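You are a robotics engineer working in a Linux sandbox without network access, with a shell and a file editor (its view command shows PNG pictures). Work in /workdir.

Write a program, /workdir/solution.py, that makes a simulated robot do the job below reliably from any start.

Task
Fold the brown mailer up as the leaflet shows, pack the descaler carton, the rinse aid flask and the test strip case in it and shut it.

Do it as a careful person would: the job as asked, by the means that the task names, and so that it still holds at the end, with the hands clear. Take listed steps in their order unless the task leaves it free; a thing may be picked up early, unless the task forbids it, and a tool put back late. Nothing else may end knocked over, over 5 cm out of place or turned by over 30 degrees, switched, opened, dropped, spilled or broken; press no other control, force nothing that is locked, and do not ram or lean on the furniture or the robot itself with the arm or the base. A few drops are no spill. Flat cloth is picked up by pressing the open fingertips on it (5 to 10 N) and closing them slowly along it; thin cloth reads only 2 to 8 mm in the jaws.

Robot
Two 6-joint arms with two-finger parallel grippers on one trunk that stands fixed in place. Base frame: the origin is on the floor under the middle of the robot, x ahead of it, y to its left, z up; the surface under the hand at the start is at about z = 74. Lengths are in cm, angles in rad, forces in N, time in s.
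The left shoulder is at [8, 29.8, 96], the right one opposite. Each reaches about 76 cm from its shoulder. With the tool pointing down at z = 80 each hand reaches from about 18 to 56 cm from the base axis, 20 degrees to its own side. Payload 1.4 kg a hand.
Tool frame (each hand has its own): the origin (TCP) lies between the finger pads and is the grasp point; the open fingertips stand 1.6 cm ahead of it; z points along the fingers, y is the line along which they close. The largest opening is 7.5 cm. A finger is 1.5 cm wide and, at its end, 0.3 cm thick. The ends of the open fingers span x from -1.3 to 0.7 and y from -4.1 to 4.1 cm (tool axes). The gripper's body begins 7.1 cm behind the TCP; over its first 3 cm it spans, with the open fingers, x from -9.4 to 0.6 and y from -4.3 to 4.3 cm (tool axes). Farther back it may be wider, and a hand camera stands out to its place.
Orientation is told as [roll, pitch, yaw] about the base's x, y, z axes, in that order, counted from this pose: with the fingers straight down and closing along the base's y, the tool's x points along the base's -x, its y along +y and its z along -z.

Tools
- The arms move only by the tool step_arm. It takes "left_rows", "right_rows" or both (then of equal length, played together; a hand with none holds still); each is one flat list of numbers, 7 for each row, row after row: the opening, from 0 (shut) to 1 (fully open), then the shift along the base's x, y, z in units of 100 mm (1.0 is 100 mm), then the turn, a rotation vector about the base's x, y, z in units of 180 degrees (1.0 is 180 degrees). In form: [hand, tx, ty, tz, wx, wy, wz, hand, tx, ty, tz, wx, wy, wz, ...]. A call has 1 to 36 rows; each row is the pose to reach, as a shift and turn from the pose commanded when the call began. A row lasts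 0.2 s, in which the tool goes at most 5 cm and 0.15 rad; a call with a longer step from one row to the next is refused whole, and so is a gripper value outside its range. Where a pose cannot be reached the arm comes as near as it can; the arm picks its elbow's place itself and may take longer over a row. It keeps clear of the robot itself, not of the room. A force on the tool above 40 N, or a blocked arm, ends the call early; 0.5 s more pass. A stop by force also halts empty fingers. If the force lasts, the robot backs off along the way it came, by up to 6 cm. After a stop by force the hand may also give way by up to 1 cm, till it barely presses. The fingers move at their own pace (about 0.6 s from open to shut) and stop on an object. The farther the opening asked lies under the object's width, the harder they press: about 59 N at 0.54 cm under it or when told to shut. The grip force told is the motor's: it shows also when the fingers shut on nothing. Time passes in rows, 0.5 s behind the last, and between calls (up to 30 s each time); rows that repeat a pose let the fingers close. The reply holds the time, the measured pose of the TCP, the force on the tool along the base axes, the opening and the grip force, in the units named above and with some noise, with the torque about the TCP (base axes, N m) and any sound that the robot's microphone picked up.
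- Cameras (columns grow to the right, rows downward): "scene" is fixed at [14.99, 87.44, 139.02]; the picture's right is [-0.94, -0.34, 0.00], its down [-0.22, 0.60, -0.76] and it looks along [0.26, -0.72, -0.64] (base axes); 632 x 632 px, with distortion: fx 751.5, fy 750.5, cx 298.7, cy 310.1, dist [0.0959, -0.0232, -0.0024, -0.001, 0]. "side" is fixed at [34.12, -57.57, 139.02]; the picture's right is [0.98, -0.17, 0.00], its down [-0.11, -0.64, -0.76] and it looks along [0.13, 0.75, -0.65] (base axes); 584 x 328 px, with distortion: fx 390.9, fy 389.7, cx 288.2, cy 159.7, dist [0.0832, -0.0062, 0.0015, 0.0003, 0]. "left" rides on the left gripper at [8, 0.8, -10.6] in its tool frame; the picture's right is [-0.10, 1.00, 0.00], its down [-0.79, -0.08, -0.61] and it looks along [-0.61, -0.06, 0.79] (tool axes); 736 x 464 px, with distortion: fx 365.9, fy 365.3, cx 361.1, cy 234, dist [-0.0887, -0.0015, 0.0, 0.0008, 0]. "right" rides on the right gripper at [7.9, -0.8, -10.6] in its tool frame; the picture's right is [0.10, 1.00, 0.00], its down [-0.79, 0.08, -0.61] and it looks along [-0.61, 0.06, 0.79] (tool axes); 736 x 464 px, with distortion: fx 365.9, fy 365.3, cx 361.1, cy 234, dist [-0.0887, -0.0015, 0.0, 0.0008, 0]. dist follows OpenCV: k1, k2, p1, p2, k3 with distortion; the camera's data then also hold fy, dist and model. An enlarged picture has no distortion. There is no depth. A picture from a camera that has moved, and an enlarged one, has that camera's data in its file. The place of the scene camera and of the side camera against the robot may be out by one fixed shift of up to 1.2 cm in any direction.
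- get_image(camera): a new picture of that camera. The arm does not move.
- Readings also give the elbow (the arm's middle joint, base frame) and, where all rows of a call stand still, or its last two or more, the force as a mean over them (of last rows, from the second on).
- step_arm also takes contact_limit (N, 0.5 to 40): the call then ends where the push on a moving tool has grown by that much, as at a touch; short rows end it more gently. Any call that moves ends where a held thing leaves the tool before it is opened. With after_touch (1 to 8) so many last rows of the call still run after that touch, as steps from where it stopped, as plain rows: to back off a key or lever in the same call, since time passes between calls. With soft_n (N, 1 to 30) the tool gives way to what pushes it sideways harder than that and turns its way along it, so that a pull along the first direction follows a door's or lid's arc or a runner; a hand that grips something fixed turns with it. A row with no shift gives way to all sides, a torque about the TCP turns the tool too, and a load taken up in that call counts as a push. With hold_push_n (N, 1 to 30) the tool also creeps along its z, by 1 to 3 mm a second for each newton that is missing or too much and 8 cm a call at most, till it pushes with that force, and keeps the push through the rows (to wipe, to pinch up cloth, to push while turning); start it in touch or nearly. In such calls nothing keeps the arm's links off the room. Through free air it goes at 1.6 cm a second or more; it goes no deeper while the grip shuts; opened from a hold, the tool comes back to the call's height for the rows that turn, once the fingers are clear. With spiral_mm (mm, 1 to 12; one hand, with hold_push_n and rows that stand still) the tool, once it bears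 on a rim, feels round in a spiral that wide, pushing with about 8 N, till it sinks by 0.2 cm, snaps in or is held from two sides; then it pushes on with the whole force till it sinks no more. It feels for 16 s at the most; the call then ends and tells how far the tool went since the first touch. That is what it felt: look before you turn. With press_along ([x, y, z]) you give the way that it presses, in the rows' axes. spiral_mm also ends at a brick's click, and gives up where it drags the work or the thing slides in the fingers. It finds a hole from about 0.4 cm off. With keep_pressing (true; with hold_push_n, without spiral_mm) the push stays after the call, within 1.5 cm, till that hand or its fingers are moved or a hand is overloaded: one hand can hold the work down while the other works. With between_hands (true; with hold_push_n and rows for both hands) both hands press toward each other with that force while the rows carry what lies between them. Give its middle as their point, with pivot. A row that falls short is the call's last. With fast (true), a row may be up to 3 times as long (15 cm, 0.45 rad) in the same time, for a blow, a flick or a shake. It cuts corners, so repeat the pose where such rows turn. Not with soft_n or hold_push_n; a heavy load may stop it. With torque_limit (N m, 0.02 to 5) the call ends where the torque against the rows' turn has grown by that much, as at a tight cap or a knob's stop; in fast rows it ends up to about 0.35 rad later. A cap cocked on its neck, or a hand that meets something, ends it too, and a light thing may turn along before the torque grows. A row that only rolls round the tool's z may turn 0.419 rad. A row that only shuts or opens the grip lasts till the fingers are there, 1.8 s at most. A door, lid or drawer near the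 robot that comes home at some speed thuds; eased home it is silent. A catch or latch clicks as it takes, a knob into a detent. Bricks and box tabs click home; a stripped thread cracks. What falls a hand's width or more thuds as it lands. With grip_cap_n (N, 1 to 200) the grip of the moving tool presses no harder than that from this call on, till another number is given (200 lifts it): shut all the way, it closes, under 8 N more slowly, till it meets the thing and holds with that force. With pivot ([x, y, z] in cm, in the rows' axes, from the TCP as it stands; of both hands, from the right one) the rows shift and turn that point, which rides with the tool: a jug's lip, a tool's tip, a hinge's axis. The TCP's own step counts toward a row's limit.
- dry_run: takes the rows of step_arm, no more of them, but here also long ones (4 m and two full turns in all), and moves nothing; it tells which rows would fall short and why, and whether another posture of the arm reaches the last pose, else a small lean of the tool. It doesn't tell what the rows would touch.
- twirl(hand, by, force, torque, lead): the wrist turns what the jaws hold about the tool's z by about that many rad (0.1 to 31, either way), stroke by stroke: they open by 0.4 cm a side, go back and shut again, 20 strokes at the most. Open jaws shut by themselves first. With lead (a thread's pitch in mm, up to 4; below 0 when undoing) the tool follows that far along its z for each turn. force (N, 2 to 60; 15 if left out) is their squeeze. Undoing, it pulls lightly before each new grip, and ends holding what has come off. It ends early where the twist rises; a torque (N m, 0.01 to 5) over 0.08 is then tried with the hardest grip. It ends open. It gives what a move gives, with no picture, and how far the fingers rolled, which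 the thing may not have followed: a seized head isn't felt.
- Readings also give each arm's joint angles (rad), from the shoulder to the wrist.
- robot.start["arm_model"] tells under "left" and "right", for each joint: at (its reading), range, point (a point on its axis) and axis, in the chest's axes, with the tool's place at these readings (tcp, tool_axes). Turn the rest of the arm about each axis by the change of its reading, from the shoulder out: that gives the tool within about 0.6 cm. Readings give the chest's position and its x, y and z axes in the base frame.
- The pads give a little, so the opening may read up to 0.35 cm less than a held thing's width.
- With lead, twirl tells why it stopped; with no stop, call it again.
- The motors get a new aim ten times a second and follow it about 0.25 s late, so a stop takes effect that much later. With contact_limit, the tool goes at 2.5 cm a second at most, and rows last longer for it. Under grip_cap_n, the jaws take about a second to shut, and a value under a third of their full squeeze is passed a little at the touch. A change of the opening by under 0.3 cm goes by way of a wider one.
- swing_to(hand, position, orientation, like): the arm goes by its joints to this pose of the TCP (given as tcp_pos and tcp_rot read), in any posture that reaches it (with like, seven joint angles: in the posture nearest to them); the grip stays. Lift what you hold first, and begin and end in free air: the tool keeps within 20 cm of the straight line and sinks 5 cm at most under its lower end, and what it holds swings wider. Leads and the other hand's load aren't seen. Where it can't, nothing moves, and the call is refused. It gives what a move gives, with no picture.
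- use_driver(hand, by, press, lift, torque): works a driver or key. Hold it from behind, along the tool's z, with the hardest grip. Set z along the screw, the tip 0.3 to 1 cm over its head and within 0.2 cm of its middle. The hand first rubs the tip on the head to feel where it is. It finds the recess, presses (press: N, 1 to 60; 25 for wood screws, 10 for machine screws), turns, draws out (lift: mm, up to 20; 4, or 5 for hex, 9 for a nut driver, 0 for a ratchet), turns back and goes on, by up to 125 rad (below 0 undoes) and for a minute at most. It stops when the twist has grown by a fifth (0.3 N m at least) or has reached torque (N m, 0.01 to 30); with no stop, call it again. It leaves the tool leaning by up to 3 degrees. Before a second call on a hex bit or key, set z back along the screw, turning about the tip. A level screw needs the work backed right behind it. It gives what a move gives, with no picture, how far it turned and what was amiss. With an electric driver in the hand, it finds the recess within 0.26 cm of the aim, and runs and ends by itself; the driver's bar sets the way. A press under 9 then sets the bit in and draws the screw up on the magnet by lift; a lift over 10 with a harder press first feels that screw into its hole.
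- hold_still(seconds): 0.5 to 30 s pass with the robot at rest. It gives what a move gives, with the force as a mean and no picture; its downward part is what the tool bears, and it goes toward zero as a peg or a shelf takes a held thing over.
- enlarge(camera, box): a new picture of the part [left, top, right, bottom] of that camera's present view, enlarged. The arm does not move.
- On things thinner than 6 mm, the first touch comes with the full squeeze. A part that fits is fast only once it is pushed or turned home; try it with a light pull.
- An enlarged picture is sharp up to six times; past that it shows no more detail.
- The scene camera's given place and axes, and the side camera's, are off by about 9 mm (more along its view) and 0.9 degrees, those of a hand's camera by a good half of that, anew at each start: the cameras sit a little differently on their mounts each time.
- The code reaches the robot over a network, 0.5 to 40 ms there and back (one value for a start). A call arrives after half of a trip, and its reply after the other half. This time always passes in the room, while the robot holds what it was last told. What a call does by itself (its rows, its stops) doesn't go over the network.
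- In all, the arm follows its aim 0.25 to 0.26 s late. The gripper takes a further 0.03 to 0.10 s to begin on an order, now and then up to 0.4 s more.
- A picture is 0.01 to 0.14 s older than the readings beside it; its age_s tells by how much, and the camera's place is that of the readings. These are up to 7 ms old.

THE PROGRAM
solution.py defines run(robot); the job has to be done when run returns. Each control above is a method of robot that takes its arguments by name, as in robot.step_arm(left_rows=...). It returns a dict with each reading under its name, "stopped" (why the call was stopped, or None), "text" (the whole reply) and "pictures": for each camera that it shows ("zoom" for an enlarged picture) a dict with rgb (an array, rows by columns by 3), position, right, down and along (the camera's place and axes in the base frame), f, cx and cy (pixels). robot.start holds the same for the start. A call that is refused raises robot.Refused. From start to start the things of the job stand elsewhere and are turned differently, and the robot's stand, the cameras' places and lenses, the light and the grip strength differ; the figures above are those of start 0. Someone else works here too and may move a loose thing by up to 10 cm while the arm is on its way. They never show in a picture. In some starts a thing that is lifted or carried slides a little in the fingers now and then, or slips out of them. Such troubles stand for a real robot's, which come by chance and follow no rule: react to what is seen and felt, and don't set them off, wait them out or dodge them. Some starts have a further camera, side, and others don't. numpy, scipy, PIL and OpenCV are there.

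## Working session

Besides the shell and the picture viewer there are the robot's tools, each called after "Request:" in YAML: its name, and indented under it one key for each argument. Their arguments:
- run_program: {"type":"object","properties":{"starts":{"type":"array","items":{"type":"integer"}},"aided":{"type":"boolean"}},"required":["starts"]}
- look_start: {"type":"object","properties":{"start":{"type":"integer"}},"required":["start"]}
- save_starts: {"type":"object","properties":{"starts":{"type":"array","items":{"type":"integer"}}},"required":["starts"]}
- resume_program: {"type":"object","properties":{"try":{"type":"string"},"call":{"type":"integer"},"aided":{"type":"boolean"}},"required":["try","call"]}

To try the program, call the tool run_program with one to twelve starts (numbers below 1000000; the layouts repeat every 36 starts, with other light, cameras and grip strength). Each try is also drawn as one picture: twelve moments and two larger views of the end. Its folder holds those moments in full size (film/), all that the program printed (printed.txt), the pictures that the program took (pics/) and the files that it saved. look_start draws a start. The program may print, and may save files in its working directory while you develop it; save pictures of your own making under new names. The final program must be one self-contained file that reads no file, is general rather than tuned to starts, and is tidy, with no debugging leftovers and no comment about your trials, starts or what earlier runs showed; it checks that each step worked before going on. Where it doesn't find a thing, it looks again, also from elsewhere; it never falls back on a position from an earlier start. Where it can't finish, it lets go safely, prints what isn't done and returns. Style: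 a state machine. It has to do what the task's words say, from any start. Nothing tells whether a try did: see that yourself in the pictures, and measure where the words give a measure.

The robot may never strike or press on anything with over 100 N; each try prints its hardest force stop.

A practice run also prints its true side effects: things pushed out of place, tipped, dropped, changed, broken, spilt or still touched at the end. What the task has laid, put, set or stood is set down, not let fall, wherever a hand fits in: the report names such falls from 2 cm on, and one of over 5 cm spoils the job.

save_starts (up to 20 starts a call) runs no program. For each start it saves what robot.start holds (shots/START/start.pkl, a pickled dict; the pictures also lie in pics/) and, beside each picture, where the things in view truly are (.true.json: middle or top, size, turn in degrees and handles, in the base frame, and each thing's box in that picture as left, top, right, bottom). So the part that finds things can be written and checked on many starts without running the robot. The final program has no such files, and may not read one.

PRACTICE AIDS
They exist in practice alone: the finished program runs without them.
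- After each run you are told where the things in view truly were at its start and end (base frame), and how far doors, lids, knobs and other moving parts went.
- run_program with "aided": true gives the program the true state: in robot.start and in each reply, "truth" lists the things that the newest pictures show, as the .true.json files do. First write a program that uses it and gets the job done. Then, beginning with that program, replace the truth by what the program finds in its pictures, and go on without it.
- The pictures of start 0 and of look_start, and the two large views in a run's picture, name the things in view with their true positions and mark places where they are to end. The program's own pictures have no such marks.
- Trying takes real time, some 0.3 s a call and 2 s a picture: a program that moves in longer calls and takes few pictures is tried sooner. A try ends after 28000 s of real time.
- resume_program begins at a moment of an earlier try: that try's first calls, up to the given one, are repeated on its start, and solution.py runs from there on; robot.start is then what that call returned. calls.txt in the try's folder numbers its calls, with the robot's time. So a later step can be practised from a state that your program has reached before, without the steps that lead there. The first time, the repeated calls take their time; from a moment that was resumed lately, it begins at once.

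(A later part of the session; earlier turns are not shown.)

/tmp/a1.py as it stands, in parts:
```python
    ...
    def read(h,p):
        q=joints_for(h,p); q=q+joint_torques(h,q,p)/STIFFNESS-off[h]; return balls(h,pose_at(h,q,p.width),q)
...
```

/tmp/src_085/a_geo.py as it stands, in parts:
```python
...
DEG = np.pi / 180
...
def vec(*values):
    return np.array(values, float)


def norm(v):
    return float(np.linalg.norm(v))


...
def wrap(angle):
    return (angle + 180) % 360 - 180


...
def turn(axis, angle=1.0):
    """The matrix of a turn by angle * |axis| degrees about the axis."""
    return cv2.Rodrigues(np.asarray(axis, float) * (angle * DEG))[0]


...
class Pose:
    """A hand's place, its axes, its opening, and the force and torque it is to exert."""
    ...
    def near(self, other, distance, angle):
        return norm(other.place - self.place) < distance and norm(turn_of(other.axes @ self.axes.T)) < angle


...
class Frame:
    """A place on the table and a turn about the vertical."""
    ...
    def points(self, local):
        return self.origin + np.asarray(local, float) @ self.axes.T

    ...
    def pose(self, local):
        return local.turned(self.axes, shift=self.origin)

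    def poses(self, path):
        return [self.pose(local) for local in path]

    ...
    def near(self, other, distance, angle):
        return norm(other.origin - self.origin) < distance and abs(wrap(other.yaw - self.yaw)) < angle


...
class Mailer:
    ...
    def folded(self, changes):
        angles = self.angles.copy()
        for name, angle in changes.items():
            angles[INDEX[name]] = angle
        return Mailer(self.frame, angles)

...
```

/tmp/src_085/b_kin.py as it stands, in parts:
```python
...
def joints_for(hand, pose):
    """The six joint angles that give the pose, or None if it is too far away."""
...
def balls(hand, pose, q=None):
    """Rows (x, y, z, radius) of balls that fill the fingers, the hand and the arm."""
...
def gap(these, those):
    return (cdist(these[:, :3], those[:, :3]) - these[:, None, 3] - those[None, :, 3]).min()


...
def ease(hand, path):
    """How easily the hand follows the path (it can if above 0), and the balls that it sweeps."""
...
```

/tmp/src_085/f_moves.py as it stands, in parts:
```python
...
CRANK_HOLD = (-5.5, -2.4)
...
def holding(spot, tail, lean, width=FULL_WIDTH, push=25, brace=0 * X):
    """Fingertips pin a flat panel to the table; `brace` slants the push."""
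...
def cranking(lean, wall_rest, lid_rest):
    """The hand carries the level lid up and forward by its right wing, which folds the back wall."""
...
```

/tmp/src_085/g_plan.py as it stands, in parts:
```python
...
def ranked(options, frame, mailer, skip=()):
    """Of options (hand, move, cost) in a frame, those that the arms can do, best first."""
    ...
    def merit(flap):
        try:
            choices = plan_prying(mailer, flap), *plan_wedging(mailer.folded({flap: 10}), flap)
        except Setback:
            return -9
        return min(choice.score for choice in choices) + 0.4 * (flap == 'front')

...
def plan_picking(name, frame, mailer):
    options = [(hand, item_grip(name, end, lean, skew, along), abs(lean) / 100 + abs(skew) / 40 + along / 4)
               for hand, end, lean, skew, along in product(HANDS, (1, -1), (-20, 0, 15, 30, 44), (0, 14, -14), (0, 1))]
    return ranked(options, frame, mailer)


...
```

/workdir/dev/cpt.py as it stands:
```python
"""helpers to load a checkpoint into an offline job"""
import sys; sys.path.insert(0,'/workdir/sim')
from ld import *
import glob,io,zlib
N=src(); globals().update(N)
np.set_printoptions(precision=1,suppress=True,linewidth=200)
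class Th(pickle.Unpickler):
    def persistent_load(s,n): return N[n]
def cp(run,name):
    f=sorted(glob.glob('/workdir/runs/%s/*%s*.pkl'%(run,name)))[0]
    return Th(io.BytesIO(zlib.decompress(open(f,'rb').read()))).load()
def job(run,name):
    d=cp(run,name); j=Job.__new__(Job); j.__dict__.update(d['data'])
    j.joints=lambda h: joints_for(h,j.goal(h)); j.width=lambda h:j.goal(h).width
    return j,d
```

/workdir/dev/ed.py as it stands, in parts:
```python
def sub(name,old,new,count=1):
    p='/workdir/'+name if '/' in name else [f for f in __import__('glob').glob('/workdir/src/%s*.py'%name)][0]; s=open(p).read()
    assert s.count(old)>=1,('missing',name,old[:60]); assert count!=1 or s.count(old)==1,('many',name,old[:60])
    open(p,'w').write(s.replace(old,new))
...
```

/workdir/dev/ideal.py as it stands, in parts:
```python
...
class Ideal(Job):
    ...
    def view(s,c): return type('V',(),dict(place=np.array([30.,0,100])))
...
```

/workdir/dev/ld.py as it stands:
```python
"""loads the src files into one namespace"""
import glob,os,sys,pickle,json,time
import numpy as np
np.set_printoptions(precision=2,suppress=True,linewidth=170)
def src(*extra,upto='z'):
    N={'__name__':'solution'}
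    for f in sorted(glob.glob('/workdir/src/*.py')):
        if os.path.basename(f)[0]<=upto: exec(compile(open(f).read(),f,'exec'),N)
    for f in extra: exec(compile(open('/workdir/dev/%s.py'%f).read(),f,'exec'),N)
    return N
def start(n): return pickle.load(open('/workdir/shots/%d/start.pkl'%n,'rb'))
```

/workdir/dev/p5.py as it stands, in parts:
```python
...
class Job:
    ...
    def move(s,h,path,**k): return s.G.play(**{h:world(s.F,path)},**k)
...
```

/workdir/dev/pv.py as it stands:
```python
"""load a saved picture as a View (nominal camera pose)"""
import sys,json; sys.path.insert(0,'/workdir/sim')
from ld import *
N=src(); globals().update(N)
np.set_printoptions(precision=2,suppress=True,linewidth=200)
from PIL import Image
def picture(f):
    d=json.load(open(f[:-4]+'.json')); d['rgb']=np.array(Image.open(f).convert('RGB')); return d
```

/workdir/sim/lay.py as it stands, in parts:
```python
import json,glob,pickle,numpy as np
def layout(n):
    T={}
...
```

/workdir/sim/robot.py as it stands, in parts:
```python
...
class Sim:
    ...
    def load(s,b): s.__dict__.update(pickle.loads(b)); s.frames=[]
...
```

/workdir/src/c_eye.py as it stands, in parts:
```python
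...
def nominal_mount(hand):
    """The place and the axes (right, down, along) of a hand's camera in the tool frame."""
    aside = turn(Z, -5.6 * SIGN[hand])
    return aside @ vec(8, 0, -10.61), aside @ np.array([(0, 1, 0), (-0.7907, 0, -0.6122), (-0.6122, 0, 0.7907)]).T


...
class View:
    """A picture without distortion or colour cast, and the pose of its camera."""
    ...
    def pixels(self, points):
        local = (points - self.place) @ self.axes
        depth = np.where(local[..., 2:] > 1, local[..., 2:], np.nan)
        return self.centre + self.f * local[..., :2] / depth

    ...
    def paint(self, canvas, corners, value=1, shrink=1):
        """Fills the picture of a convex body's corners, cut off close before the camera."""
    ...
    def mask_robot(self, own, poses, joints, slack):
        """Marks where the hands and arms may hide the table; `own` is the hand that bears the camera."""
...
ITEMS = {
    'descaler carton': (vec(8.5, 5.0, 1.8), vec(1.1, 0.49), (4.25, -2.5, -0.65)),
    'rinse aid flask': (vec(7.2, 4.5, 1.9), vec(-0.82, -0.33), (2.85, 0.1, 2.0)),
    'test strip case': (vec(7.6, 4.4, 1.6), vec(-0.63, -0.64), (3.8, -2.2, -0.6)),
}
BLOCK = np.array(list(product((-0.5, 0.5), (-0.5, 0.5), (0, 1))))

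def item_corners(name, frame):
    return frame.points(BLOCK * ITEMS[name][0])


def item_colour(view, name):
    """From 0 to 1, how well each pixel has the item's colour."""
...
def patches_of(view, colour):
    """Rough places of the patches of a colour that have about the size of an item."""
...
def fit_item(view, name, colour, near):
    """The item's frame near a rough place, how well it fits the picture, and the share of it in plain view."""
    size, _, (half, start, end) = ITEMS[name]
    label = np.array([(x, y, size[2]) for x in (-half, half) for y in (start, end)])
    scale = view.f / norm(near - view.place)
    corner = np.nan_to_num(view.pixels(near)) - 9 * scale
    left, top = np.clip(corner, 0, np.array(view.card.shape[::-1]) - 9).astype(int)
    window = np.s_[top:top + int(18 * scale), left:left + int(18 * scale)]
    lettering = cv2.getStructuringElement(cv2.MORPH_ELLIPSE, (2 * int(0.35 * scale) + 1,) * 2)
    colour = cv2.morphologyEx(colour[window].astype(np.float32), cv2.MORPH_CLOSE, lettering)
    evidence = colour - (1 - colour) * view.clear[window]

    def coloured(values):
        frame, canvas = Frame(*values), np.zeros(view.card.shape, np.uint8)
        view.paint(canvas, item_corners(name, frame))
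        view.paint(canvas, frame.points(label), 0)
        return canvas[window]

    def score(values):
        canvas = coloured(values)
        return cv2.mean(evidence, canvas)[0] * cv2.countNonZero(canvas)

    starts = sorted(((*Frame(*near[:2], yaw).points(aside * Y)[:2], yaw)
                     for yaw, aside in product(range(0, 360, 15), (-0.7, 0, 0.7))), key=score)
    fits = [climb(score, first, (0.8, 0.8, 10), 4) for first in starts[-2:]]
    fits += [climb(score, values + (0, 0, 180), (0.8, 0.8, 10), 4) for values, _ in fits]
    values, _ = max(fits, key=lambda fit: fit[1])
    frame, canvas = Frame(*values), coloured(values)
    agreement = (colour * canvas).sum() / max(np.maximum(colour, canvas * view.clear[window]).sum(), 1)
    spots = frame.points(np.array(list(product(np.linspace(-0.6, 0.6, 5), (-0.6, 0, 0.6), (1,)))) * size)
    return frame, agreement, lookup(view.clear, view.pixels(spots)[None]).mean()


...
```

```bash
cd /workdir; P=runs/086_start132/pics; sim/run dev/mont.py 3 440 view/v.png $P/504_right.png $P/507_right.png $P/519_right.png $P/544_right.png $P/645_right.png $P/658_right.png; sim/run - <<'E'
exec(open('/workdir/dev/cpt.py').read())
j,d=job('086_start132','0465_shift')
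f=j.items['descaler carton']; print(f.origin,f.yaw)
for c in plan_picking('descaler carton',f,j.mailer)[:8]:
    p=f.pose(c.move['shut'][0]); print(c.hand,'%.2f'%c.score,p.place,'z',np.round(p.axes[:,2]*10),'x',np.round(p.axes[:,0]*10),joints_for(c.hand,p)/DEG)
print('crank')
j,d=job('086_start125','0331_crank')
m=j.mailer; rest=(m['back'],m.lid); print(rest,m.frame.origin,m.frame.yaw)
for lean in (0,8,16,24,32):
    mv=cranking(lean,*rest); print(lean,{k:round(float(ease('right',m.frame.poses(v))[0]),2) for k,v in mv.items()})
ws=ranked((('right', cranking(lean, *rest), abs(lean - 20) / 80) for lean in (8, 16, 24, 32)),m.frame, m, ['right wing', 'lid'])
hs=ranked((('left', holding(CRANK_HOLD, turn(Z, angle) @ X, 30, 0.6, 29, 0.13 * Y), 0) for angle in (5, 15)),m.frame, m.folded({'back': 135, 'lid': -126}))
print(CRANK_HOLD,[w.score for w in ws],[h.score for h in hs])
for w in ws:
  for h in hs: print(gap(balls('left',m.frame.pose(h.move['press'][0])),w.swept))
E
sed -n '/^def ease/,/^$/p' src/b_kin.py
```

```text
[ 25.2 -36.9  74. ] -175.0
right 0.80 [ 26.5 -36.8  76.1] z [-3. -0. -9.] x [-9. -1.  3.] [-11.2  36.9 119.1  43.3  95.5 -15.2]
right 0.55 [ 25.5 -36.9  76.1] z [-3. -0. -9.] x [-9. -1.  3.] [-11.7  35.5 121.8  41.9  95.6 -15.8]
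right 0.45 [ 26.4 -36.7  76.1] z [-3. -1. -9.] x [-9. -3.  3.] [ -6.8  35.4 122.   40.8  98.6 -24.4]
right 0.45 [ 26.5 -36.9  76.1] z [-3.  1. -9.] x [-9.  1.  3.] [-15.7  37.7 117.5  44.6  92.3  -6.3]
right 0.20 [ 25.5 -36.8  76.1] z [-3. -1. -9.] x [-9. -3.  3.] [ -7.2  34.  124.7  39.4  98.7 -24.8]
right 0.20 [ 25.5 -37.   76.1] z [-3.  1. -9.] x [-9.  1.  3.] [-16.4  36.4 120.2  43.3  92.5  -6.9]
crank
(58.259011893049625, -20.085028799704425) [38.7 -0.2 74. ] -91.88119405453486
0 {'over': -37.12, 'down': -37.12, 'shut': -37.12, 'fold': -1.23, 'back': 0.31, 'leave': -37.12}
8 {'over': -37.12, 'down': -37.12, 'shut': -37.12, 'fold': 0.6, 'back': 0.9, 'leave': 0.51}
16 {'over': -37.12, 'down': -37.12, 'shut': -37.12, 'fold': 1.0, 'back': 1.0, 'leave': 1.0}
24 {'over': -37.12, 'down': -37.12, 'shut': -37.12, 'fold': 1.0, 'back': 1.0, 'leave': 1.0}
32 {'over': -1.05, 'down': 0.27, 'shut': 0.27, 'fold': 1.0, 'back': 1.0, 'leave': 1.0}
(-5.5, -2.4) [] [np.float64(0.8565120086625615), np.float64(0.7256718564465237)]
def ease(hand, path):
    """How easily the hand follows the path (it can if above 0), and the balls that it sweeps."""
    worst, swept = 1.0, []
    for pose in path:
        q = joints_for(hand, pose)
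        worst = min(worst, (joint_room(q) - 0.03) / 0.25)
        if worst < 0:
            return worst - 1, None
        swept.append(balls(hand, pose, q))
        worst = min(worst, (min(platform_room(swept[-1]), table_room(swept[-1])) - 0.8) / 3)
        if norm(pose.force) > 5:
            give = joint_torques(hand, q, pose) / STIFFNESS
            ordered = np.clip(q + give, LOWER, UPPER)
            order = balls(hand, pose_at(hand, ordered, pose.width), ordered)
            worst = min(worst, (platform_room(order) - 0.5) / 2)
            if norm(pose.force) > 13:
                worst = min(worst, (LARGEST_GIVE - np.abs(give).max()) / 0.04)
    return worst, np.vstack(swept)
```

View /workdir/view/v.png

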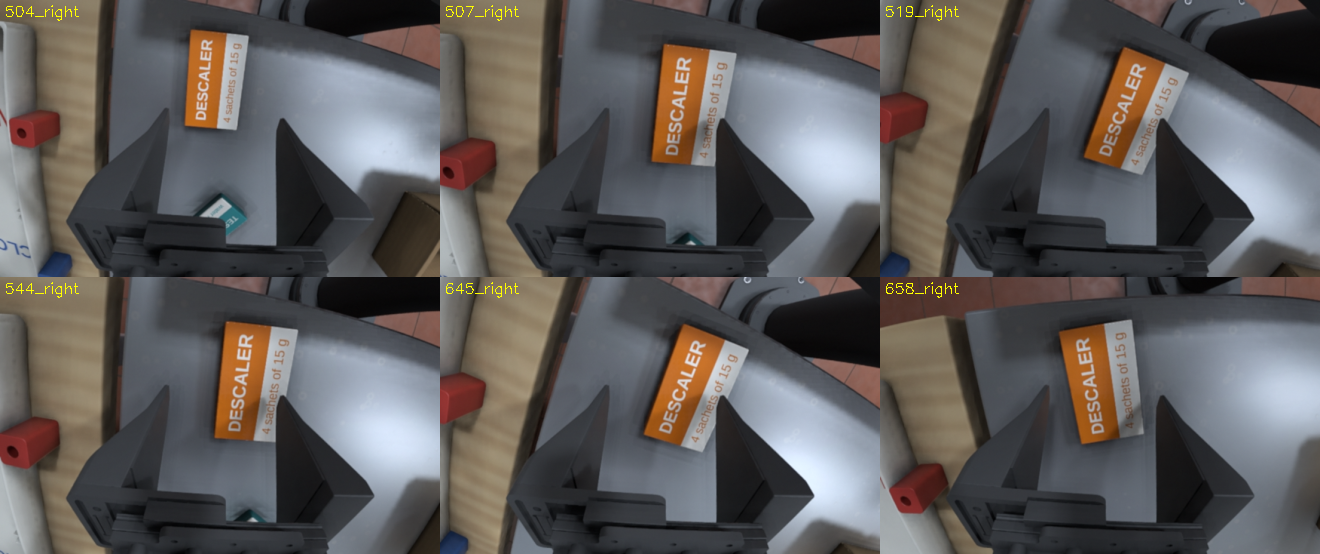

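```bash
cd /workdir; cat dev/ib.py; ls runs/086_start132/pics | sed -n 100,104p; sed -n '/^class View/,/^class Fit/p' src/c_eye.py | head -100
```

```text
"""item detector bench over run pictures: prints agreement per picture where a patch exists"""
exec(open('/workdir/dev/pv.py').read())
import glob,pickle,time
out={};t=time.process_time()
for run in sorted(glob.glob('runs/081_*')+glob.glob('runs/077_*')):
    fs=sorted(glob.glob(run+'/pics/*_left.png')+glob.glob(run+'/pics/*_right.png'))
    for f in fs[:16]+fs[16::5]:
        v=View(picture(f))
        for name in ITEMS:
            if (name.endswith('flask'))!=f.endswith('left.png'): continue
            c=item_colour(v,name)
            fits=[fit_item(v,name,c,p) for p in patches_of(v,c) if on_table(v,p)]
            if fits:
                fr,a,s=max(fits,key=lambda x:x[1]); out[f,name]=(*fr.origin[:2],fr.yaw,a,s)
pickle.dump(out,open(sys.argv[1],'wb')); print(len(out),time.process_time()-t)
151_right.png
152_left.json
152_left.png
165_scene.json
165_scene.png
class View:
    """A picture without distortion or colour cast, and the pose of its camera."""

    def __init__(self, picture):
        rows, columns = picture['rgb'].shape[:2]
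        self.place = np.asarray(picture['position'], float)
        self.axes = np.array([picture['right'], picture['down'], picture['along']], float).T
        self.f, self.centre = picture['f'], vec(picture['cx'] + 24, picture['cy'] + 24)
        lens = np.array([(self.f, 0, picture['cx']), (0, picture.get('fy', self.f), picture['cy']), (0, 0, 1)])
        plain = np.array([(self.f, 0, self.centre[0]), (0, self.f, self.centre[1]), (0, 0, 1)])
        maps = cv2.initUndistortRectifyMap(lens, np.asarray(picture.get('dist', np.zeros(5)), float), None, plain,
                                           (columns + 48, rows + 48), cv2.CV_32FC1)
        self.inside = (maps[0] > 1) & (maps[0] < columns - 2) & (maps[1] > 1) & (maps[1] < rows - 2)
        rgb = cv2.remap(picture['rgb'].astype(np.float32), *maps, cv2.INTER_LINEAR, borderMode=cv2.BORDER_REPLICATE)
        logs = np.log(cv2.GaussianBlur(rgb, (0, 0), 0.7) + 12)
        self.light = logs.mean(2)
        chroma = logs[..., :1] - logs[..., :0:-1]
        self.chroma = chroma - neutral_colour(chroma).astype(np.float32)
        warmth = self.chroma @ (CARD_COLOUR / (CARD_COLOUR @ CARD_COLOUR)).astype(np.float32)
        tint = np.abs(self.chroma[..., 1] - 0.39 * self.chroma[..., 0])
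        self.card = np.clip(warmth / 0.9, 0, 1) * np.clip(3 - tint / 0.05, 0, 1) * np.clip(6 - 3 * warmth, 0, 1)
        self.clear = self.inside.astype(np.float32)

    def pixels(self, points):
        local = (points - self.place) @ self.axes
        depth = np.where(local[..., 2:] > 1, local[..., 2:], np.nan)
        return self.centre + self.f * local[..., :2] / depth

    def pixel_rates(self, points, normals):
        """How far a pixel moves along its normal for each cm that its point moves along x, y and z."""
        local = (points - self.place) @ self.axes
        rates = np.c_[normals, -(normals * local[:, :2]).sum(1) / local[:, 2]] * self.f / local[:, 2:]
        return rates @ self.axes.T

    def on_level(self, pixels, height):
        rays = np.c_[(pixels - self.centre) / self.f, np.ones(len(pixels))] @ self.axes.T
        return self.place + rays * (height - self.place[2]) / rays[:, 2:]

    def paint(self, canvas, corners, value=1, shrink=1):
        """Fills the picture of a convex body's corners, cut off close before the camera."""
        local = (corners - self.place) @ self.axes
        near = local[:, 2] < 2
        if near.all():
            return
        if near.any():
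            cuts = [a + (b - a) * (2 - a[2]) / (b[2] - a[2]) for a in local[near] for b in local[~near]]
            local = np.vstack([local[~near], cuts])
        pixels = (self.centre + self.f * local[:, :2] / local[:, 2:] + 0.5) / shrink - 0.5
        cv2.fillConvexPoly(canvas, cv2.convexHull((pixels * 8).astype(np.int32)), value, shift=3)

    def mask_robot(self, own, poses, joints, slack):
        """Marks where the hands and arms may hide the table; `own` is the hand that bears the camera."""
        hidden = np.zeros(self.card.shape, np.uint8)
        for hand, pose in poses.items():
            parts = [(part + (0, pose.width / 2, 0)) * (1, k, 1) for part in FINGER_PARTS for k in (1, -1)]
            for part in parts + [CARRIAGE]:
                self.paint(hidden, pose.place + part @ pose.axes.T)
            if hand != own:
                for ball in balls(hand, pose, joints[hand])[FINGERS:]:
                    self.paint(hidden, ball[:3] + (ball[3] + 0.8) * BALL_CORNERS)
        hidden = cv2.dilate(hidden, cv2.getStructuringElement(cv2.MORPH_ELLIPSE, (2 * slack + 1,) * 2))
        self.clear = (self.inside & (hidden == 0)).astype(np.float32)

    def evidence(self):
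        """From +1 where the picture shows card to -1 where it surely shows none."""
        signed = 2 * self.card - 1
        return np.where(self.clear > 0, signed, np.maximum(signed, 0) * self.inside)


BALL_CORNERS = np.array([vec(*corner) / norm(corner) for corner in product((-1, 0, 1), repeat=3) if any(corner)])
CELL = 0.7
GRID = np.stack([*np.meshgrid(np.arange(0, 95, CELL), np.arange(-70, 70, CELL)), np.full((200, 136), TABLE)], -1)


def find_blank(views):
    """The flat blank's frame, and the share of its outline that the views bear out."""
    evidence = sum(lookup(view.evidence(), view.pixels(GRID)) for view in views)
    evidence = np.clip(evidence, -1, 1)
    best = (-np.inf, None)
    for yaw in range(-180, 180, 4):
        shape = np.zeros((101, 101), np.uint8)
        for outline in OUTLINES:
            corners = outline @ turn(Z, yaw)[:2, :2].T / CELL + 50
            cv2.fillConvexPoly(shape, (corners * 8).astype(np.int32), 1, shift=3)
        rim = cv2.dilate(shape, np.ones((9, 9))) - shape
        score = cv2.filter2D(evidence, -1, (shape - 0.7 * rim).astype(np.float32), borderType=cv2.BORDER_CONSTANT)
        score /= shape.sum() + 0.7 * rim.sum()
        cell = np.unravel_index(score.argmax(), score.shape)
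        if score[cell] > best[0]:
            best = (score[cell], Frame(*GRID[cell][:2], yaw))
    return best[1], best[0]


def edge_samples(spacing=0.5):
    """Points on the panels' cut edges, creases and slots: panel, place, outward direction, and 1 for a crease."""
    rows = []

    def add(i, outline, kind_of):
        for a, b in zip(outline, np.roll(outline, -1, axis=0)):
            count = max(1, int(norm(b - a) / spacing))
```

```bash
cd /workdir; grep -n -i -A4 "^MOUNT\|^def mount\|^def camera_on\|^CAMERA" src/*.py | head -40; grep -n -A10 "def camera" src/d_cal.py; sed -n '/^def climb/,/^$/p;/^def lookup/,/^$/p' src/*.py
```

```text
src/d_cal.py:7:MOUNT_SPREAD = vec(0.4, 0.4, 0.4, 0.6, 0.6, 0.6)
src/d_cal.py:8:CAMERA_SPREAD = vec(0.08, 0.08, 0.08, 0.25, 0.25, 0.25)
src/d_cal.py-9-
src/d_cal.py-10-
src/d_cal.py:11:def mounted(hand, change):
src/d_cal.py-12-    place, axes = nominal_mount(hand)
src/d_cal.py-13-    return place + change[:3], turn(change[3:]) @ axes
src/d_cal.py-14-
src/d_cal.py-15-
78:    def camera(self, hand, read_joints):
79-        pose = pose_at(hand, read_joints + self.offsets[hand])
80-        place, axes = mounted(hand, self.mounts[hand])
81-        return pose.place + pose.axes @ place, pose.axes @ axes
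82-
83-    def add(self, hand, read_joints, fit):
84-        """Keeps where the camera stood against the blank, as the fit found it."""
85-        frame, view = fit.mailer().frame, fit.views[0]
86-        weights = root(fit.information[Fit.CAMERAS:, Fit.CAMERAS:], CAMERA_SPREAD)
87-        pivot = view.place + 14 * view.axes[:, 2]
88-        self.sightings.append((hand, read_joints, frame.local(pivot), frame.axes.T @ view.axes, weights))
def lookup(image, pixels):
    """The image's values at pixels given as rows by columns by 2; zero outside it."""
    pixels = np.nan_to_num(pixels, nan=-99).astype(np.float32)
    return cv2.remap(image, pixels[..., 0], pixels[..., 1], cv2.INTER_LINEAR)

def climb(score, start, steps, rounds):
    """Walks uphill along each unknown in turn, with ever smaller steps."""
    best, top = np.array(start, float), score(start)
    for size in 0.5 ** np.arange(rounds):
        for _ in range(6):
            before = top
            for i, sign in product(np.flatnonzero(steps), (1, -1)):
                trial = best.copy()
                trial[i] += sign * size * steps[i]
                value = score(trial)
                if value > top:
                    best, top = trial, value
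            if top == before:
                break
    return best, top
```

```bash
cd /workdir; cat > dev/fb.py <<'E'
"""flip bench: item fits in hand pictures of dev runs against the truth"""
exec(open('/workdir/dev/cpt.py').read()); exec(open('/workdir/dev/pv.py').read().split("from PIL")[1].join(["import json\nfrom PIL",""]))
import time,os
def masked(f):
    v=View(picture(f)); hand='left' if f.endswith('left.png') else 'right'
    p,a=nominal_mount(hand); axes=v.axes@a.T
    v.mask_robot(hand,{hand:Pose(v.place-axes@p,axes,7.5)},{hand:None},6); return v
if not os.path.exists('/tmp/fb_list.pkl'):
    todo=[]
    for run in sorted(glob.glob('runs/086_*')+glob.glob('runs/082_*')):
        poses={n:[] for n in ITEMS}
        for c in sorted(glob.glob(run+'/cp_*.pkl')):
            T=Th(io.BytesIO(zlib.decompress(open(c,'rb').read()))).load()['truth']
            for n in ITEMS:
                if n in T and T[n]['centre'][2]<75.1: poses[n].append((*T[n]['centre'][:2],T[n]['yaw']))
        for f in sorted(glob.glob(run+'/pics/*_left.png')+glob.glob(run+'/pics/*_right.png')):
            d=json.load(open(f[:-4]+'.json')); P=np.array(d['position']); A=np.array(d['along'])
            for n in ITEMS:
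                ps=np.unique(np.array(poses[n]).reshape(-1,3),axis=0)
                ok=[p for p in ps if norm(vec(p[0],p[1],75)-P)<24 and (vec(p[0],p[1],75)-P)@A/norm(vec(p[0],p[1],75)-P)>0.85]
                if ok: todo.append((f,n,ok))
    pickle.dump(todo,open('/tmp/fb_list.pkl','wb'))
todo=pickle.load(open('/tmp/fb_list.pkl','rb')); out={}; t=time.process_time()
for f,n,ok in todo:
    if n.endswith('flask') and 'flask' not in sys.argv: continue
    v=masked(f); c=item_colour(v,n)
    for p in ok:
        if any(norm(q[:2]-p[:2])<4.5 for q in patches_of(v,c)):
            fr,a,s=fit_item(v,n,c,vec(p[0],p[1],74))
            p=min(ok,key=lambda p:norm(p[:2]-fr.origin[:2])+abs(wrap(2*(p[2]-fr.yaw)))/10)
            if a>0.55 and s>0.19: out[f,n]=(wrap(fr.yaw-p[2]),a,s,*fr.origin[:2])
            break
bad={k:v for k,v in out.items() if abs(v[0])>30}
print(len(todo),len(out),'bad',len(bad),'cpu %.0f'%(time.process_time()-t))
for k,v in list(bad.items())[:22]: print(k[0][5:].replace('/pics',''),k[1][:4],np.round(v,2))
pickle.dump(out,open(sys.argv[1],'wb'))
E
timeout 550 sim/run dev/fb.py /tmp/fb0.pkl
```

```text
285 159 bad 23 cpu 18
082_start109/047_right.png desc [177.8   0.9   0.9  26.2 -25.3]
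086_start127/045_right.png test [176.5   0.9   1.   36.6 -25. ]
086_start129/373_right.png test [-37.5   0.9   0.9  44.5 -34.2]
086_start129/469_right.png test [-37.5   0.8   0.6  45.9 -32.9]
086_start131/045_right.png test [179.8   0.9   1.   32.4 -28.3]
086_start131/050_right.png desc [ 84.5   0.9   0.8  42.8 -29.3]
086_start132/094_right.png test [-177.5    0.9    0.3   45.1  -32.7]
086_start132/507_right.png desc [178.8   0.9   1.   26.6 -38.7]
086_start132/516_right.png desc [-180.     0.9    1.    26.8  -38.5]
086_start132/519_right.png desc [-180.     0.9    0.9   26.5  -38.6]
086_start132/528_right.png desc [-180.     0.9    1.    27.   -38.7]
086_start132/531_right.png desc [177.5   0.9   0.9  26.6 -38.8]
086_start132/541_right.png desc [178.8   0.9   1.   26.8 -38.5]
086_start132/544_right.png desc [-180.     0.9    1.    26.5  -38.7]
086_start132/604_right.png desc [-178.8    0.9    1.    26.7  -38.4]
086_start132/607_right.png desc [-180.     0.9    1.    26.3  -38.7]
086_start132/616_right.png desc [-180.     0.9    1.    26.8  -38.6]
086_start132/619_right.png desc [-180.     0.9    0.9   26.5  -38.7]
086_start132/629_right.png desc [178.8   0.9   1.   26.6 -38.5]
086_start132/633_right.png desc [178.8   0.9   1.   26.2 -38.7]
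086_start132/642_right.png desc [-180.     0.9    1.    26.4  -38.4]
086_start132/645_right.png desc [-180.     0.9    1.    26.1  -38.7]
```

```bash
cd /workdir; sim/run - <<'E'
from ed import *
sub('c', """    evidence = colour - (1 - colour) * view.clear[window]

""", """    evidence = colour - (1 - colour) * view.clear[window]
    detail = np.minimum(np.abs(view.light[window] - cv2.GaussianBlur(view.light[window], (0, 0), 0.15 * scale)), 0.08)

""")
sub('c', """    starts = sorted(((*Frame(*near[:2], yaw).points(aside * Y)[:2], yaw)""",
"""    def merit(fit):
        \"\"\"From above, only its print and its outer edge tell on which side of the colour the label lies.\"\"\"
        canvas = np.zeros(view.card.shape, np.uint8)
        view.paint(canvas, Frame(*fit[0]).points(label + 0.45 * np.sign(start) * Y))
        return fit[1] * (1 + LABEL_WEIGHT * cv2.mean(detail, canvas[window] * (view.clear[window] > 0))[0])

    starts = sorted(((*Frame(*near[:2], yaw).points(aside * Y)[:2], yaw)""")
sub('c', """    values, _ = max(fits, key=lambda fit: fit[1])
""", """    values, _ = max(fits, key=merit)
""")
sub('c', "BLOCK = np.array(list(product((-0.5", "LABEL_WEIGHT = 4\nBLOCK = np.array(list(product((-0.5")
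E
for w in 2 4 8; do sed -i "s/^LABEL_WEIGHT = .*/LABEL_WEIGHT = $w/" src/c_eye.py; timeout 550 sim/run dev/fb.py /tmp/fb$w.pkl; done
```

```text
285 158 bad 9 cpu 19
086_start127/045_right.png test [176.5   0.9   1.   36.6 -25. ]
086_start129/373_right.png test [-37.5   0.9   0.9  44.5 -34.2]
086_start129/469_right.png test [-37.5   0.8   0.6  45.9 -32.9]
086_start131/050_right.png desc [ 84.5   0.9   0.8  42.8 -29.3]
086_start132/516_right.png desc [-180.     0.9    1.    26.8  -38.5]
086_start132/519_right.png desc [-180.     0.9    0.9   26.5  -38.6]
086_start132/607_right.png desc [-180.     0.9    1.    26.3  -38.7]
086_start132/642_right.png desc [-180.     0.9    1.    26.4  -38.4]
086_start132/645_right.png desc [-180.     0.9    1.    26.1  -38.7]
285 158 bad 4 cpu 19
086_start127/045_right.png test [176.5   0.9   1.   36.6 -25. ]
086_start129/373_right.png test [-32.5   0.9   0.9  44.5 -34. ]
086_start129/469_right.png test [-37.5   0.8   0.6  45.9 -32.9]
086_start131/050_right.png desc [ 84.5   0.9   0.8  42.8 -29.3]
285 158 bad 4 cpu 18
086_start127/045_right.png test [176.5   0.9   1.   36.6 -25. ]
086_start129/373_right.png test [-32.5   0.9   0.9  44.5 -34. ]
086_start129/469_right.png test [-37.5   0.8   0.6  45.9 -32.9]
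086_start131/050_right.png desc [ 84.5   0.9   0.8  42.8 -29.3]
```

```bash
cd /workdir; cat > /tmp/ov.py <<'E'
exec(open('/workdir/dev/fb.py').read().split("if not os.path")[0])
todo={(f,n):ok for f,n,ok in pickle.load(open('/tmp/fb_list.pkl','rb'))}
ims=[]
for f,n in (('086_start127/pics/045_right.png','test strip case'),('086_start129/pics/373_right.png','test strip case'),('086_start131/pics/050_right.png','descaler carton')):
    f='runs/'+f; v=masked(f); c=item_colour(v,n); print(np.round(todo[f,n],1).tolist())
    p=todo[f,n][0]; fr,a,s=fit_item(v,n,c,vec(p[0],p[1],74))
    im=np.clip(np.exp(v.light)*1.2,0,255).astype(np.uint8); im=cv2.merge([im,im,np.maximum(im,(c*255).astype(np.uint8))])
    px=v.pixels(item_corners(n,fr)[1::2]).astype(np.int32); cv2.polylines(im,[cv2.convexHull(px)],True,(0,255,0),1)
    ims.append(cv2.resize(im,None,fx=.56,fy=.56,interpolation=cv2.INTER_AREA))
cv2.imwrite('view/v.png',np.hstack(ims))
E
sim/run /tmp/ov.py
```

```text
[[38.2, -24.9, -149.0]]
[[46.1, -30.5, 65.0]]
[[40.8, -30.5, 3.0]]
```

View /workdir/view/v.png

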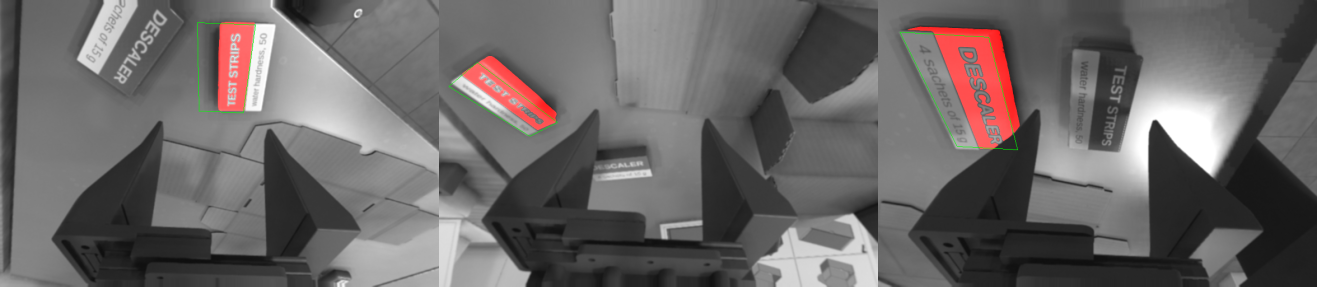

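```bash
cd /workdir; cp src/c_eye.py /tmp/c_eye.bak; sed -i 's/^    values, _ = max(fits, key=merit)/    print([(np.round(f[0],1).tolist(),round(f[1]),round(merit(f)\/f[1],2)) for f in fits])\n&/' src/c_eye.py; sim/run /tmp/ov.py; cp /tmp/c_eye.bak src/c_eye.py
```

```text
[[38.2, -24.9, -149.0]]
[([36.6, -25.0, 27.5], 7881, 1.06), ([36.4, -25.1, 27.5], 7710, 1.06), ([34.9, -24.0, 210.0], 6147, 1.29), ([34.5, -24.3, 210.0], 5772, 1.29)]
[[46.1, -30.5, 65.0]]
[([43.7, -31.6, 200.0], 2221, 1.06), ([44.5, -34.2, 27.5], 7014, 1.33), ([44.5, -34.0, 392.5], 6937, 1.36), ([44.5, -34.2, 207.5], 1878, 1.33)]
[[40.8, -30.5, 3.0]]
[([40.8, -29.1, 262.5], 14101, 1.12), ([40.8, -29.1, 262.5], 14101, 1.12), ([42.8, -29.3, 447.5], 19318, 1.29), ([42.8, -29.3, 447.5], 19318, 1.29)]
```

```bash
cd /workdir; sim/run - <<'E'
from ed import *
sub('c', "LABEL_WEIGHT = 8\n", "")
sub('c', "LABEL_WEIGHT *", "16 *")
E
timeout 280 sim/run dev/fb.py /tmp/fb16.pkl flask | cut -c1-100 | head -30; sed -n '/^def fit_item/,/^def bare/p' src/c_eye.py | sed -n 9,40p
```

```text
285 209 bad 5 cpu 24
086_start128/217_left.png rins [82.   0.7  0.4 64.9 20.8]
086_start129/051_right.png desc [179.5   0.6   0.5  55.5 -25.1]
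086_start129/373_right.png test [-32.5   0.9   0.9  44.5 -34. ]
086_start129/469_right.png test [-37.5   0.8   0.6  45.9 -32.9]
086_start131/050_right.png desc [ 84.5   0.9   0.8  42.8 -29.3]
    lettering = cv2.getStructuringElement(cv2.MORPH_ELLIPSE, (2 * int(0.35 * scale) + 1,) * 2)
    colour = cv2.morphologyEx(colour[window].astype(np.float32), cv2.MORPH_CLOSE, lettering)
    evidence = colour - (1 - colour) * view.clear[window]
    detail = np.minimum(np.abs(view.light[window] - cv2.GaussianBlur(view.light[window], (0, 0), 0.15 * scale)), 0.08)

    def coloured(values):
        frame, canvas = Frame(*values), np.zeros(view.card.shape, np.uint8)
        view.paint(canvas, item_corners(name, frame))
        view.paint(canvas, frame.points(label), 0)
        return canvas[window]

    def score(values):
        canvas = coloured(values)
        return cv2.mean(evidence, canvas)[0] * cv2.countNonZero(canvas)

    def merit(fit):
        """From above, only its print and its outer edge tell on which side of the colour the label lies."""
        canvas = np.zeros(view.card.shape, np.uint8)
        view.paint(canvas, Frame(*fit[0]).points(label + 0.45 * np.sign(start) * Y))
        return fit[1] * (1 + 16 * cv2.mean(detail, canvas[window] * (view.clear[window] > 0))[0])

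    starts = sorted(((*Frame(*near[:2], yaw).points(aside * Y)[:2], yaw)
                     for yaw, aside in product(range(0, 360, 15), (-0.7, 0, 0.7))), key=score)
    fits = [climb(score, first, (0.8, 0.8, 10), 4) for first in starts[-2:]]
    fits += [climb(score, values + (0, 0, 180), (0.8, 0.8, 10), 4) for values, _ in fits]
    values, _ = max(fits, key=merit)
    frame, canvas = Frame(*values), coloured(values)
    agreement = (colour * canvas).sum() / max(np.maximum(colour, canvas * view.clear[window]).sum(), 1)
    spots = frame.points(np.array(list(product(np.linspace(-0.6, 0.6, 5), (-0.6, 0, 0.6), (1,)))) * size)
    return frame, agreement, lookup(view.clear, view.pixels(spots)[None]).mean()
```

```bash
cd /workdir; W=230 dev/show 086_start124 413 430 | grep -v -E "park|look|  off" | head; W=230 dev/show 086_start135 561 578 | grep -v -E "park|look|  off" | head; W=230 dev/show 086_start134 639 694 | grep -v -E "park" | head -30; sed -n 51,76p src/f_moves.py
```

```text
== 086_start124
279 t 413 off (0.35 0.26 -1.1)
279 t 413 STATE pry front
283 t 416 off (0.25 -0.07 -1.0)
285 t 419 settle l e[0 0.1 0 ] F[-3 -2 1] w7.48
286 t 422 pry:262 l e[0.2 0.7 0 ] F[-1 -1 22] w7.46
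287 t 423 ** stopped in row 4 (left hand): the force on the tool passed its limit at 40 N
289 t 424 pry:264 l e[0 0 -0.1] F[0 -1 4] w6.50
289 t 424 SETBACK
290 t 428 recover>back_off:91 l e[-0.2 -0.2 0.4] F[1 0 -1] w7.48 | B76
== 086_start135
363 t 561 off (-0.11 0.08 -0.2) lfe-4 rfe-3
363 t 561 STATE pry right inner
367 t 564 off (0.04 -0.25 0.2) lfe-4 rfe-3 rbe-3
368 t 567 settle r e[-0.1 0 -0.1] F[0 0 1] w7.49
369 t 569 pry:262 r e[-0.3 0.5 0.2] F[-1 -1 19] w7.45
370 t 570 ** stopped in row 5 (right hand): the force on the tool passed its limit at 40 N
372 t 572 pry:264 r e[0 0 0] F[0 0 -0] w6.52
372 t 572 SETBACK
373 t 576 recover>back_off:91 r e[0 0 0.4] F[0 0 -1] w7.51 | B77
== 086_start134
412 t 639 look inspect:109 (39.6 0.3 -92) F85 B76 L-76 lfe88 lbe89 lw104 rfe86 rbe86 rw92 ri22
412 t 639 off (0.09 0.44 -0.6) lfe-3 rfe-4 rbe-2 ri10 BAD
412 t 639 STATE roll right
416 t 643 look begin>approach:336 (39.3 0.4 -92) F85 B77 L-77 lfe88 lbe88 lw103 rfe87 rbe88 rw92 ri22
416 t 643 off (-0.07 0.13 -0.9) lfe-2 rfe-4 ri10 BAD
420 t 648 settle l e[0.1 0 0.1] F[-2 -3 0] w3.04
421 t 649 hold>shut_on:336 l e[0.1 0.1 0.1] F[-2 -5 1] w0.21
422 t 651 roll>hold:336 l e[0.2 0.8 0.3] F[1 0 13] w0.20 | B88 lbe86 mailer[40.2, 0.4, 74.2] y-89 t0
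426 t 654 look begin>approach:340 (38.9 0.2 -89) F85 B88 L-77 lfe88 lbe89 lw104 rfe87 rbe87 rw92 ri22
426 t 654 off (0.13 -0.14 0.4) lfe-2 rfe-4 ri9 BAD
429 t 658 settle r e[0 -0.1 0 ] F[-1 1 -1] w0.01
430 t 659 roll:342 r e[-0.2 0.4 0.3] F[6 1 -1] w0.01 | mailer[40.0, 0.6, 74.2] y-90 t0
432 t 668 roll:343 r e[-0.7 1.7 2.2] F[-1 2 3] w3.02 | lbe89 rfe73 mailer[39.8, 0.7, 74.1] y-91 t0
433 t 670 roll:346 r e[-0.7 1.8 2.3] F[3 2 9] w3.90 | rbe94
434 t 676 wait 6 | rfe60 rbe88 mailer[39.6, 0.8, 74.1] y-92 t0
435 t 679 roll:348 r e[0.6 -0.1 0 ] F[2 -3 1] w3.21 | F82 rfe83 mailer[39.8, 0.7, 74.2] y-91 t0
436 t 680 roll>lock:349 r e[0.6 -0.3 0.1] F[1 1 5] w0.37 | rbe89 mailer[40.1, 0.9, 74.2] y-90 t0
436 t 680 SETBACK
437 t 683 recover>back_off:91 r e[0.1 -0.2 0.3] F[0 0 -0] w2.42
438 t 687 recover>back_off:91 l e[-0.3 -0.5 -0.1] F[1 0 -0] w2.18 | B79 lfe89 lbe80 mailer[39.6, 1.2, 74.1] y-87 t0
443 t 694 look inspect:109 (38.8 1.0 -88) F81 B78 L-77 lfe88 lbe87 lw104 rfe86 rbe86 rw92 rt5 ri6
443 t 694 off (0.09 0.38 -0.7) lbe8 rt5 ri-7
443 t 694 STATE roll right
def prying(flap, along, tail, lean, top, scrape):
    """One fingertip pins a flap near its crease and the other scrapes up to its edge; then the hand tips it up."""
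    hinge, outward, length, _ = FLAPS[flap]
    inset = max(length + 0.7 - FULL_WIDTH, -0.5)
    wide = length + 0.7 - inset
    pin = hinge + along * cross(Z, outward) + inset * outward + CARD * Z

    def at(angle, width, up=0.0, push=0, on_edge=0.0):
        force = push * (0.22 * sin(lean) * tail - Z)
        pose = tips_at(pin + up * Z, -way(outward, angle + 90), tail, width, force, -outward, lean)
        pose.torque += cross(0.07 * outward, -on_edge * Z)
        return pose

    def pinched(angle, push, on_edge):
        span = length - inset * cos(angle)
        return at(angle, span, 0, push, on_edge).opened(span - 1)

    return {'over': [at(-2, wide, 6)],
            'down': [at(-2, wide, 0.9)],
            'press': [at(-2, wide, 0, 3), at(-2.3, wide, 0, scrape, 2)],
            'close': [pinched(-2.3, scrape, 2)],
            'lift': [pinched(angle, 21, -angle / 20) for angle in np.linspace(0, top, 5)[1:]],
            'leave': [at(top, FULL_WIDTH, 0, 21), at(top, FULL_WIDTH, 0.3, 2), at(top - 4, FULL_WIDTH, 2),
                      at(top / 2, FULL_WIDTH, 6)]}
```

```bash
cd /workdir; cat dev/build.py; ls runs/086_start125 | grep crank; sed -n 193,237p src/f_moves.py; for s in 124 126 127 128 129 130 131 132 133 134 135; do grep -E "crank:30[79]|crank:308" runs/086_start$s/log.txt | head -1 | cut -c1-190; done
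```

```text
"""build.py [final] | [opt=value ...] [run checkpoint] [+extra]"""
import sys,glob,base64,os
args=sys.argv[1:]
parts=[open(f).read().strip('\n') for f in sorted(glob.glob('/workdir/src/*.py'))]
code='\n\n\n'.join(parts)+'\n'
if args[:1]!=['final']:
    opts=[a for a in args if '=' in a]; extra=[a[1:] for a in args if a[0]=='+']; rest=[a for a in args if '=' not in a and a[0]!='+']
    code+=open('/workdir/dev/hooks.py').read()+''.join(open('/workdir/dev/%s.py'%e).read() for e in extra)+'OPT.update(%s)\n'%', '.join(opts); st=''
    if rest:
        fs=sorted(glob.glob('/workdir/runs/%s*/cp_*%s*.pkl'%(rest[0],rest[1]))); assert len(fs)==1,fs
        st=base64.b64encode(open(fs[0],'rb').read()).decode(); print('try',fs[0].split('/')[-2],'call',int(fs[0].split('/')[-1].split('_')[1]))
    code+='STATE = %r\n'%st
open('/workdir/solution.py','w').write(code); compile(code,'solution.py','exec'); print(len(code.split('\n')),'lines')
cp_0304_crank.pkl
cp_0331_crank.pkl
cp_0334_crank.pkl
def fork(k, x, z, tilt, width, inward=0, down=0):
    """The tip of the outer finger at (x, z), with the hand tilted outward, bearing on the side wall's top."""
    pose = tips_at(vec(k * x, -0.4, z), -way(k * X, 90 - tilt), Y, width, jaw=k * X, lean=SIDE_LEAN)
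    return pose.loaded(vec(-k * inward, 0, -down), at=vec(k * 9.4, -0.4, 7))


def side_rolling(k, outer, bend, deeper):
    """The fingers lift a side wall, push it upright, sweep its inner half in over the ears and press its top down.

    `outer` is the angle of the outer wall and `bend` that between it and the inner wall;
    `deeper` takes the fingers farther under the edge.
    """
    outward = k * X

    def edge(outer, bend):
        return (vec(k * 10.12, -0.4, CARD / 2) + WALL * way(outward, outer) + 0.68 * way(outward, outer + bend / 2)
                + 6.89 * way(outward, outer + bend) + CARD / 2 * way(outward, outer + bend - 90))

    def lifting(outer, more, preload):
        force = 1.0 * way(outward, outer + bend + more + 90) - preload * way(outward, outer + (bend + more) / 2)
        bite = np.interp(bend, (12, 40), (0.9, 1.8)) * way(outward, max(70, outer + bend + more))
        tip = edge(outer, bend + more) - bite - deeper * way(outward, outer + 35)
        return tips_at(np.maximum(tip, (-99, -99, 0.3 - deeper / 2)), -way(outward, 58), Y, 0, force, lean=SIDE_LEAN)

    def leading(x, z, inward=0, down=0):
        return fork(k, x + 3 * cos(45), z - 3 * sin(45), 45, 3, inward, down)

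    if outer > 16:
        start = meet = leading(max(18, k * edge(outer, bend)[0] + 1.5), 6.5)
        lift = []
    else:
        meet = lifting(0, 0, 2.5)
        start = meet.shifted((1.5 + deeper) * outward - 0.1 * Z)
        lift = [lifting(*stage) for stage in ((4, 12, 2), (12, 19, 1), (22, 22, 0.7), (33, 23, 0.5), (46, 22, 0.5))]
    return {'over': [start.raised(6)],
            'down': [start],
            'meet': [meet],
            'sweep': lift + [leading(*stage) for stage in (
                (18, 7), (15, 7.3, 1.5), (12, 8.7, 2), (9.3, 8.8, 3, 0.5), (8.5, 8.4, 5, 4), (7.9, 7.9, 4, 6))],
            'bend': [fork(k, 10.15, z, 45, 3, 2, down) for z, down in ((5, 8), (4.2, 10))],
            'press': [fork(k, 10.15, z, 45, 3, 2, down) for z, down in ((3.5, 14), (3.4, 17))],
            'upright': [fork(k, 10, 3.6, 24, 3.2, 1, 2), fork(k, 10.6, 2.8, -8, 3.2)],
            'leave': [fork(k, 11, 2.4, 0, 2.8), fork(k, 11, 9.5, 0, 2.8)]}


 253 t 368    crank:307 r e[-0.2  1.1  0.1] F[-1.  4. 13.] w0.21 | B144 L-135 lbe-19 rbe-19 mailer[34.1, -1.2, 74.1] y-91 t0
 249 t 341    crank:307 r e[-0.4  1.1  0.3] F[-1.  5. 14.] w0.23 | B145 L-136 lbe-21 rbe-21 mailer[38.4, -0.5, 74.1] y-93 t0
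 258 t 366    crank:307 r e[-0.1  0.5  0.2] F[-1.  6.  8.] w0.22 | B142 L-131 lbe-12 rbe-12 mailer[38.3, -0.2, 74.1] y-92 t0
 236 t 326    crank:307 r e[-0.2  1.   0.4] F[-0.  4. 11.] w0.24 | B145 L-136 lbe-22 rbe-22 mailer[38.3, 0.3, 74.1] y-92 t0
 183 t 245    crank:307 r e[-0.1  1.1  0.3] F[-1.  4. 13.] w0.21 | B144 L-134 lbe-18 rbe-18 mailer[37.0, 1.5, 74.1] y-88 t0
 221 t 304    crank:307 r e[-0.   1.1  0.1] F[-2.  3. 14.] w0.24 | B145 L-135 lbe-20 rbe-20 mailer[32.0, 1.5, 74.1] y-91 t0
 289 t 395    crank:307 r e[-0.3  1.3  0.2] F[-1.  3. 14.] w0.22 | B146 L-137 lbe-22 rbe-22 mailer[37.5, 1.6, 74.1] y-91 t0
 265 t 378    crank:307 r e[-0.   0.9 -0.1] F[-0.  4. 14.] w0.23 | B145 L-136 lbe-20 rbe-20 mailer[33.2, 0.5, 74.1] y-91 t0
 253 t 355    crank:307 r e[-0.3  0.5 -0. ] F[-1.  3. 14.] w0.21 | B145 L-135 lbe-21 rbe-21 mailer[32.7, -1.8, 74.1] y-93 t0
 238 t 337    crank:307 r e[-0.1  1.4 -0.2] F[-1.  3. 15.] w0.25 | B145 L-131 lbe-21 rbe-21 mailer[34.1, -1.5, 74.1] y-92 t0
 277 t 382    crank:307 r e[-0.1  1.1  0.4] F[-0.  2. 12.] w0.20 | B144 L-135 lbe-20 rbe-20 mailer[38.6, 0.7, 74.1] y-91 t0
```

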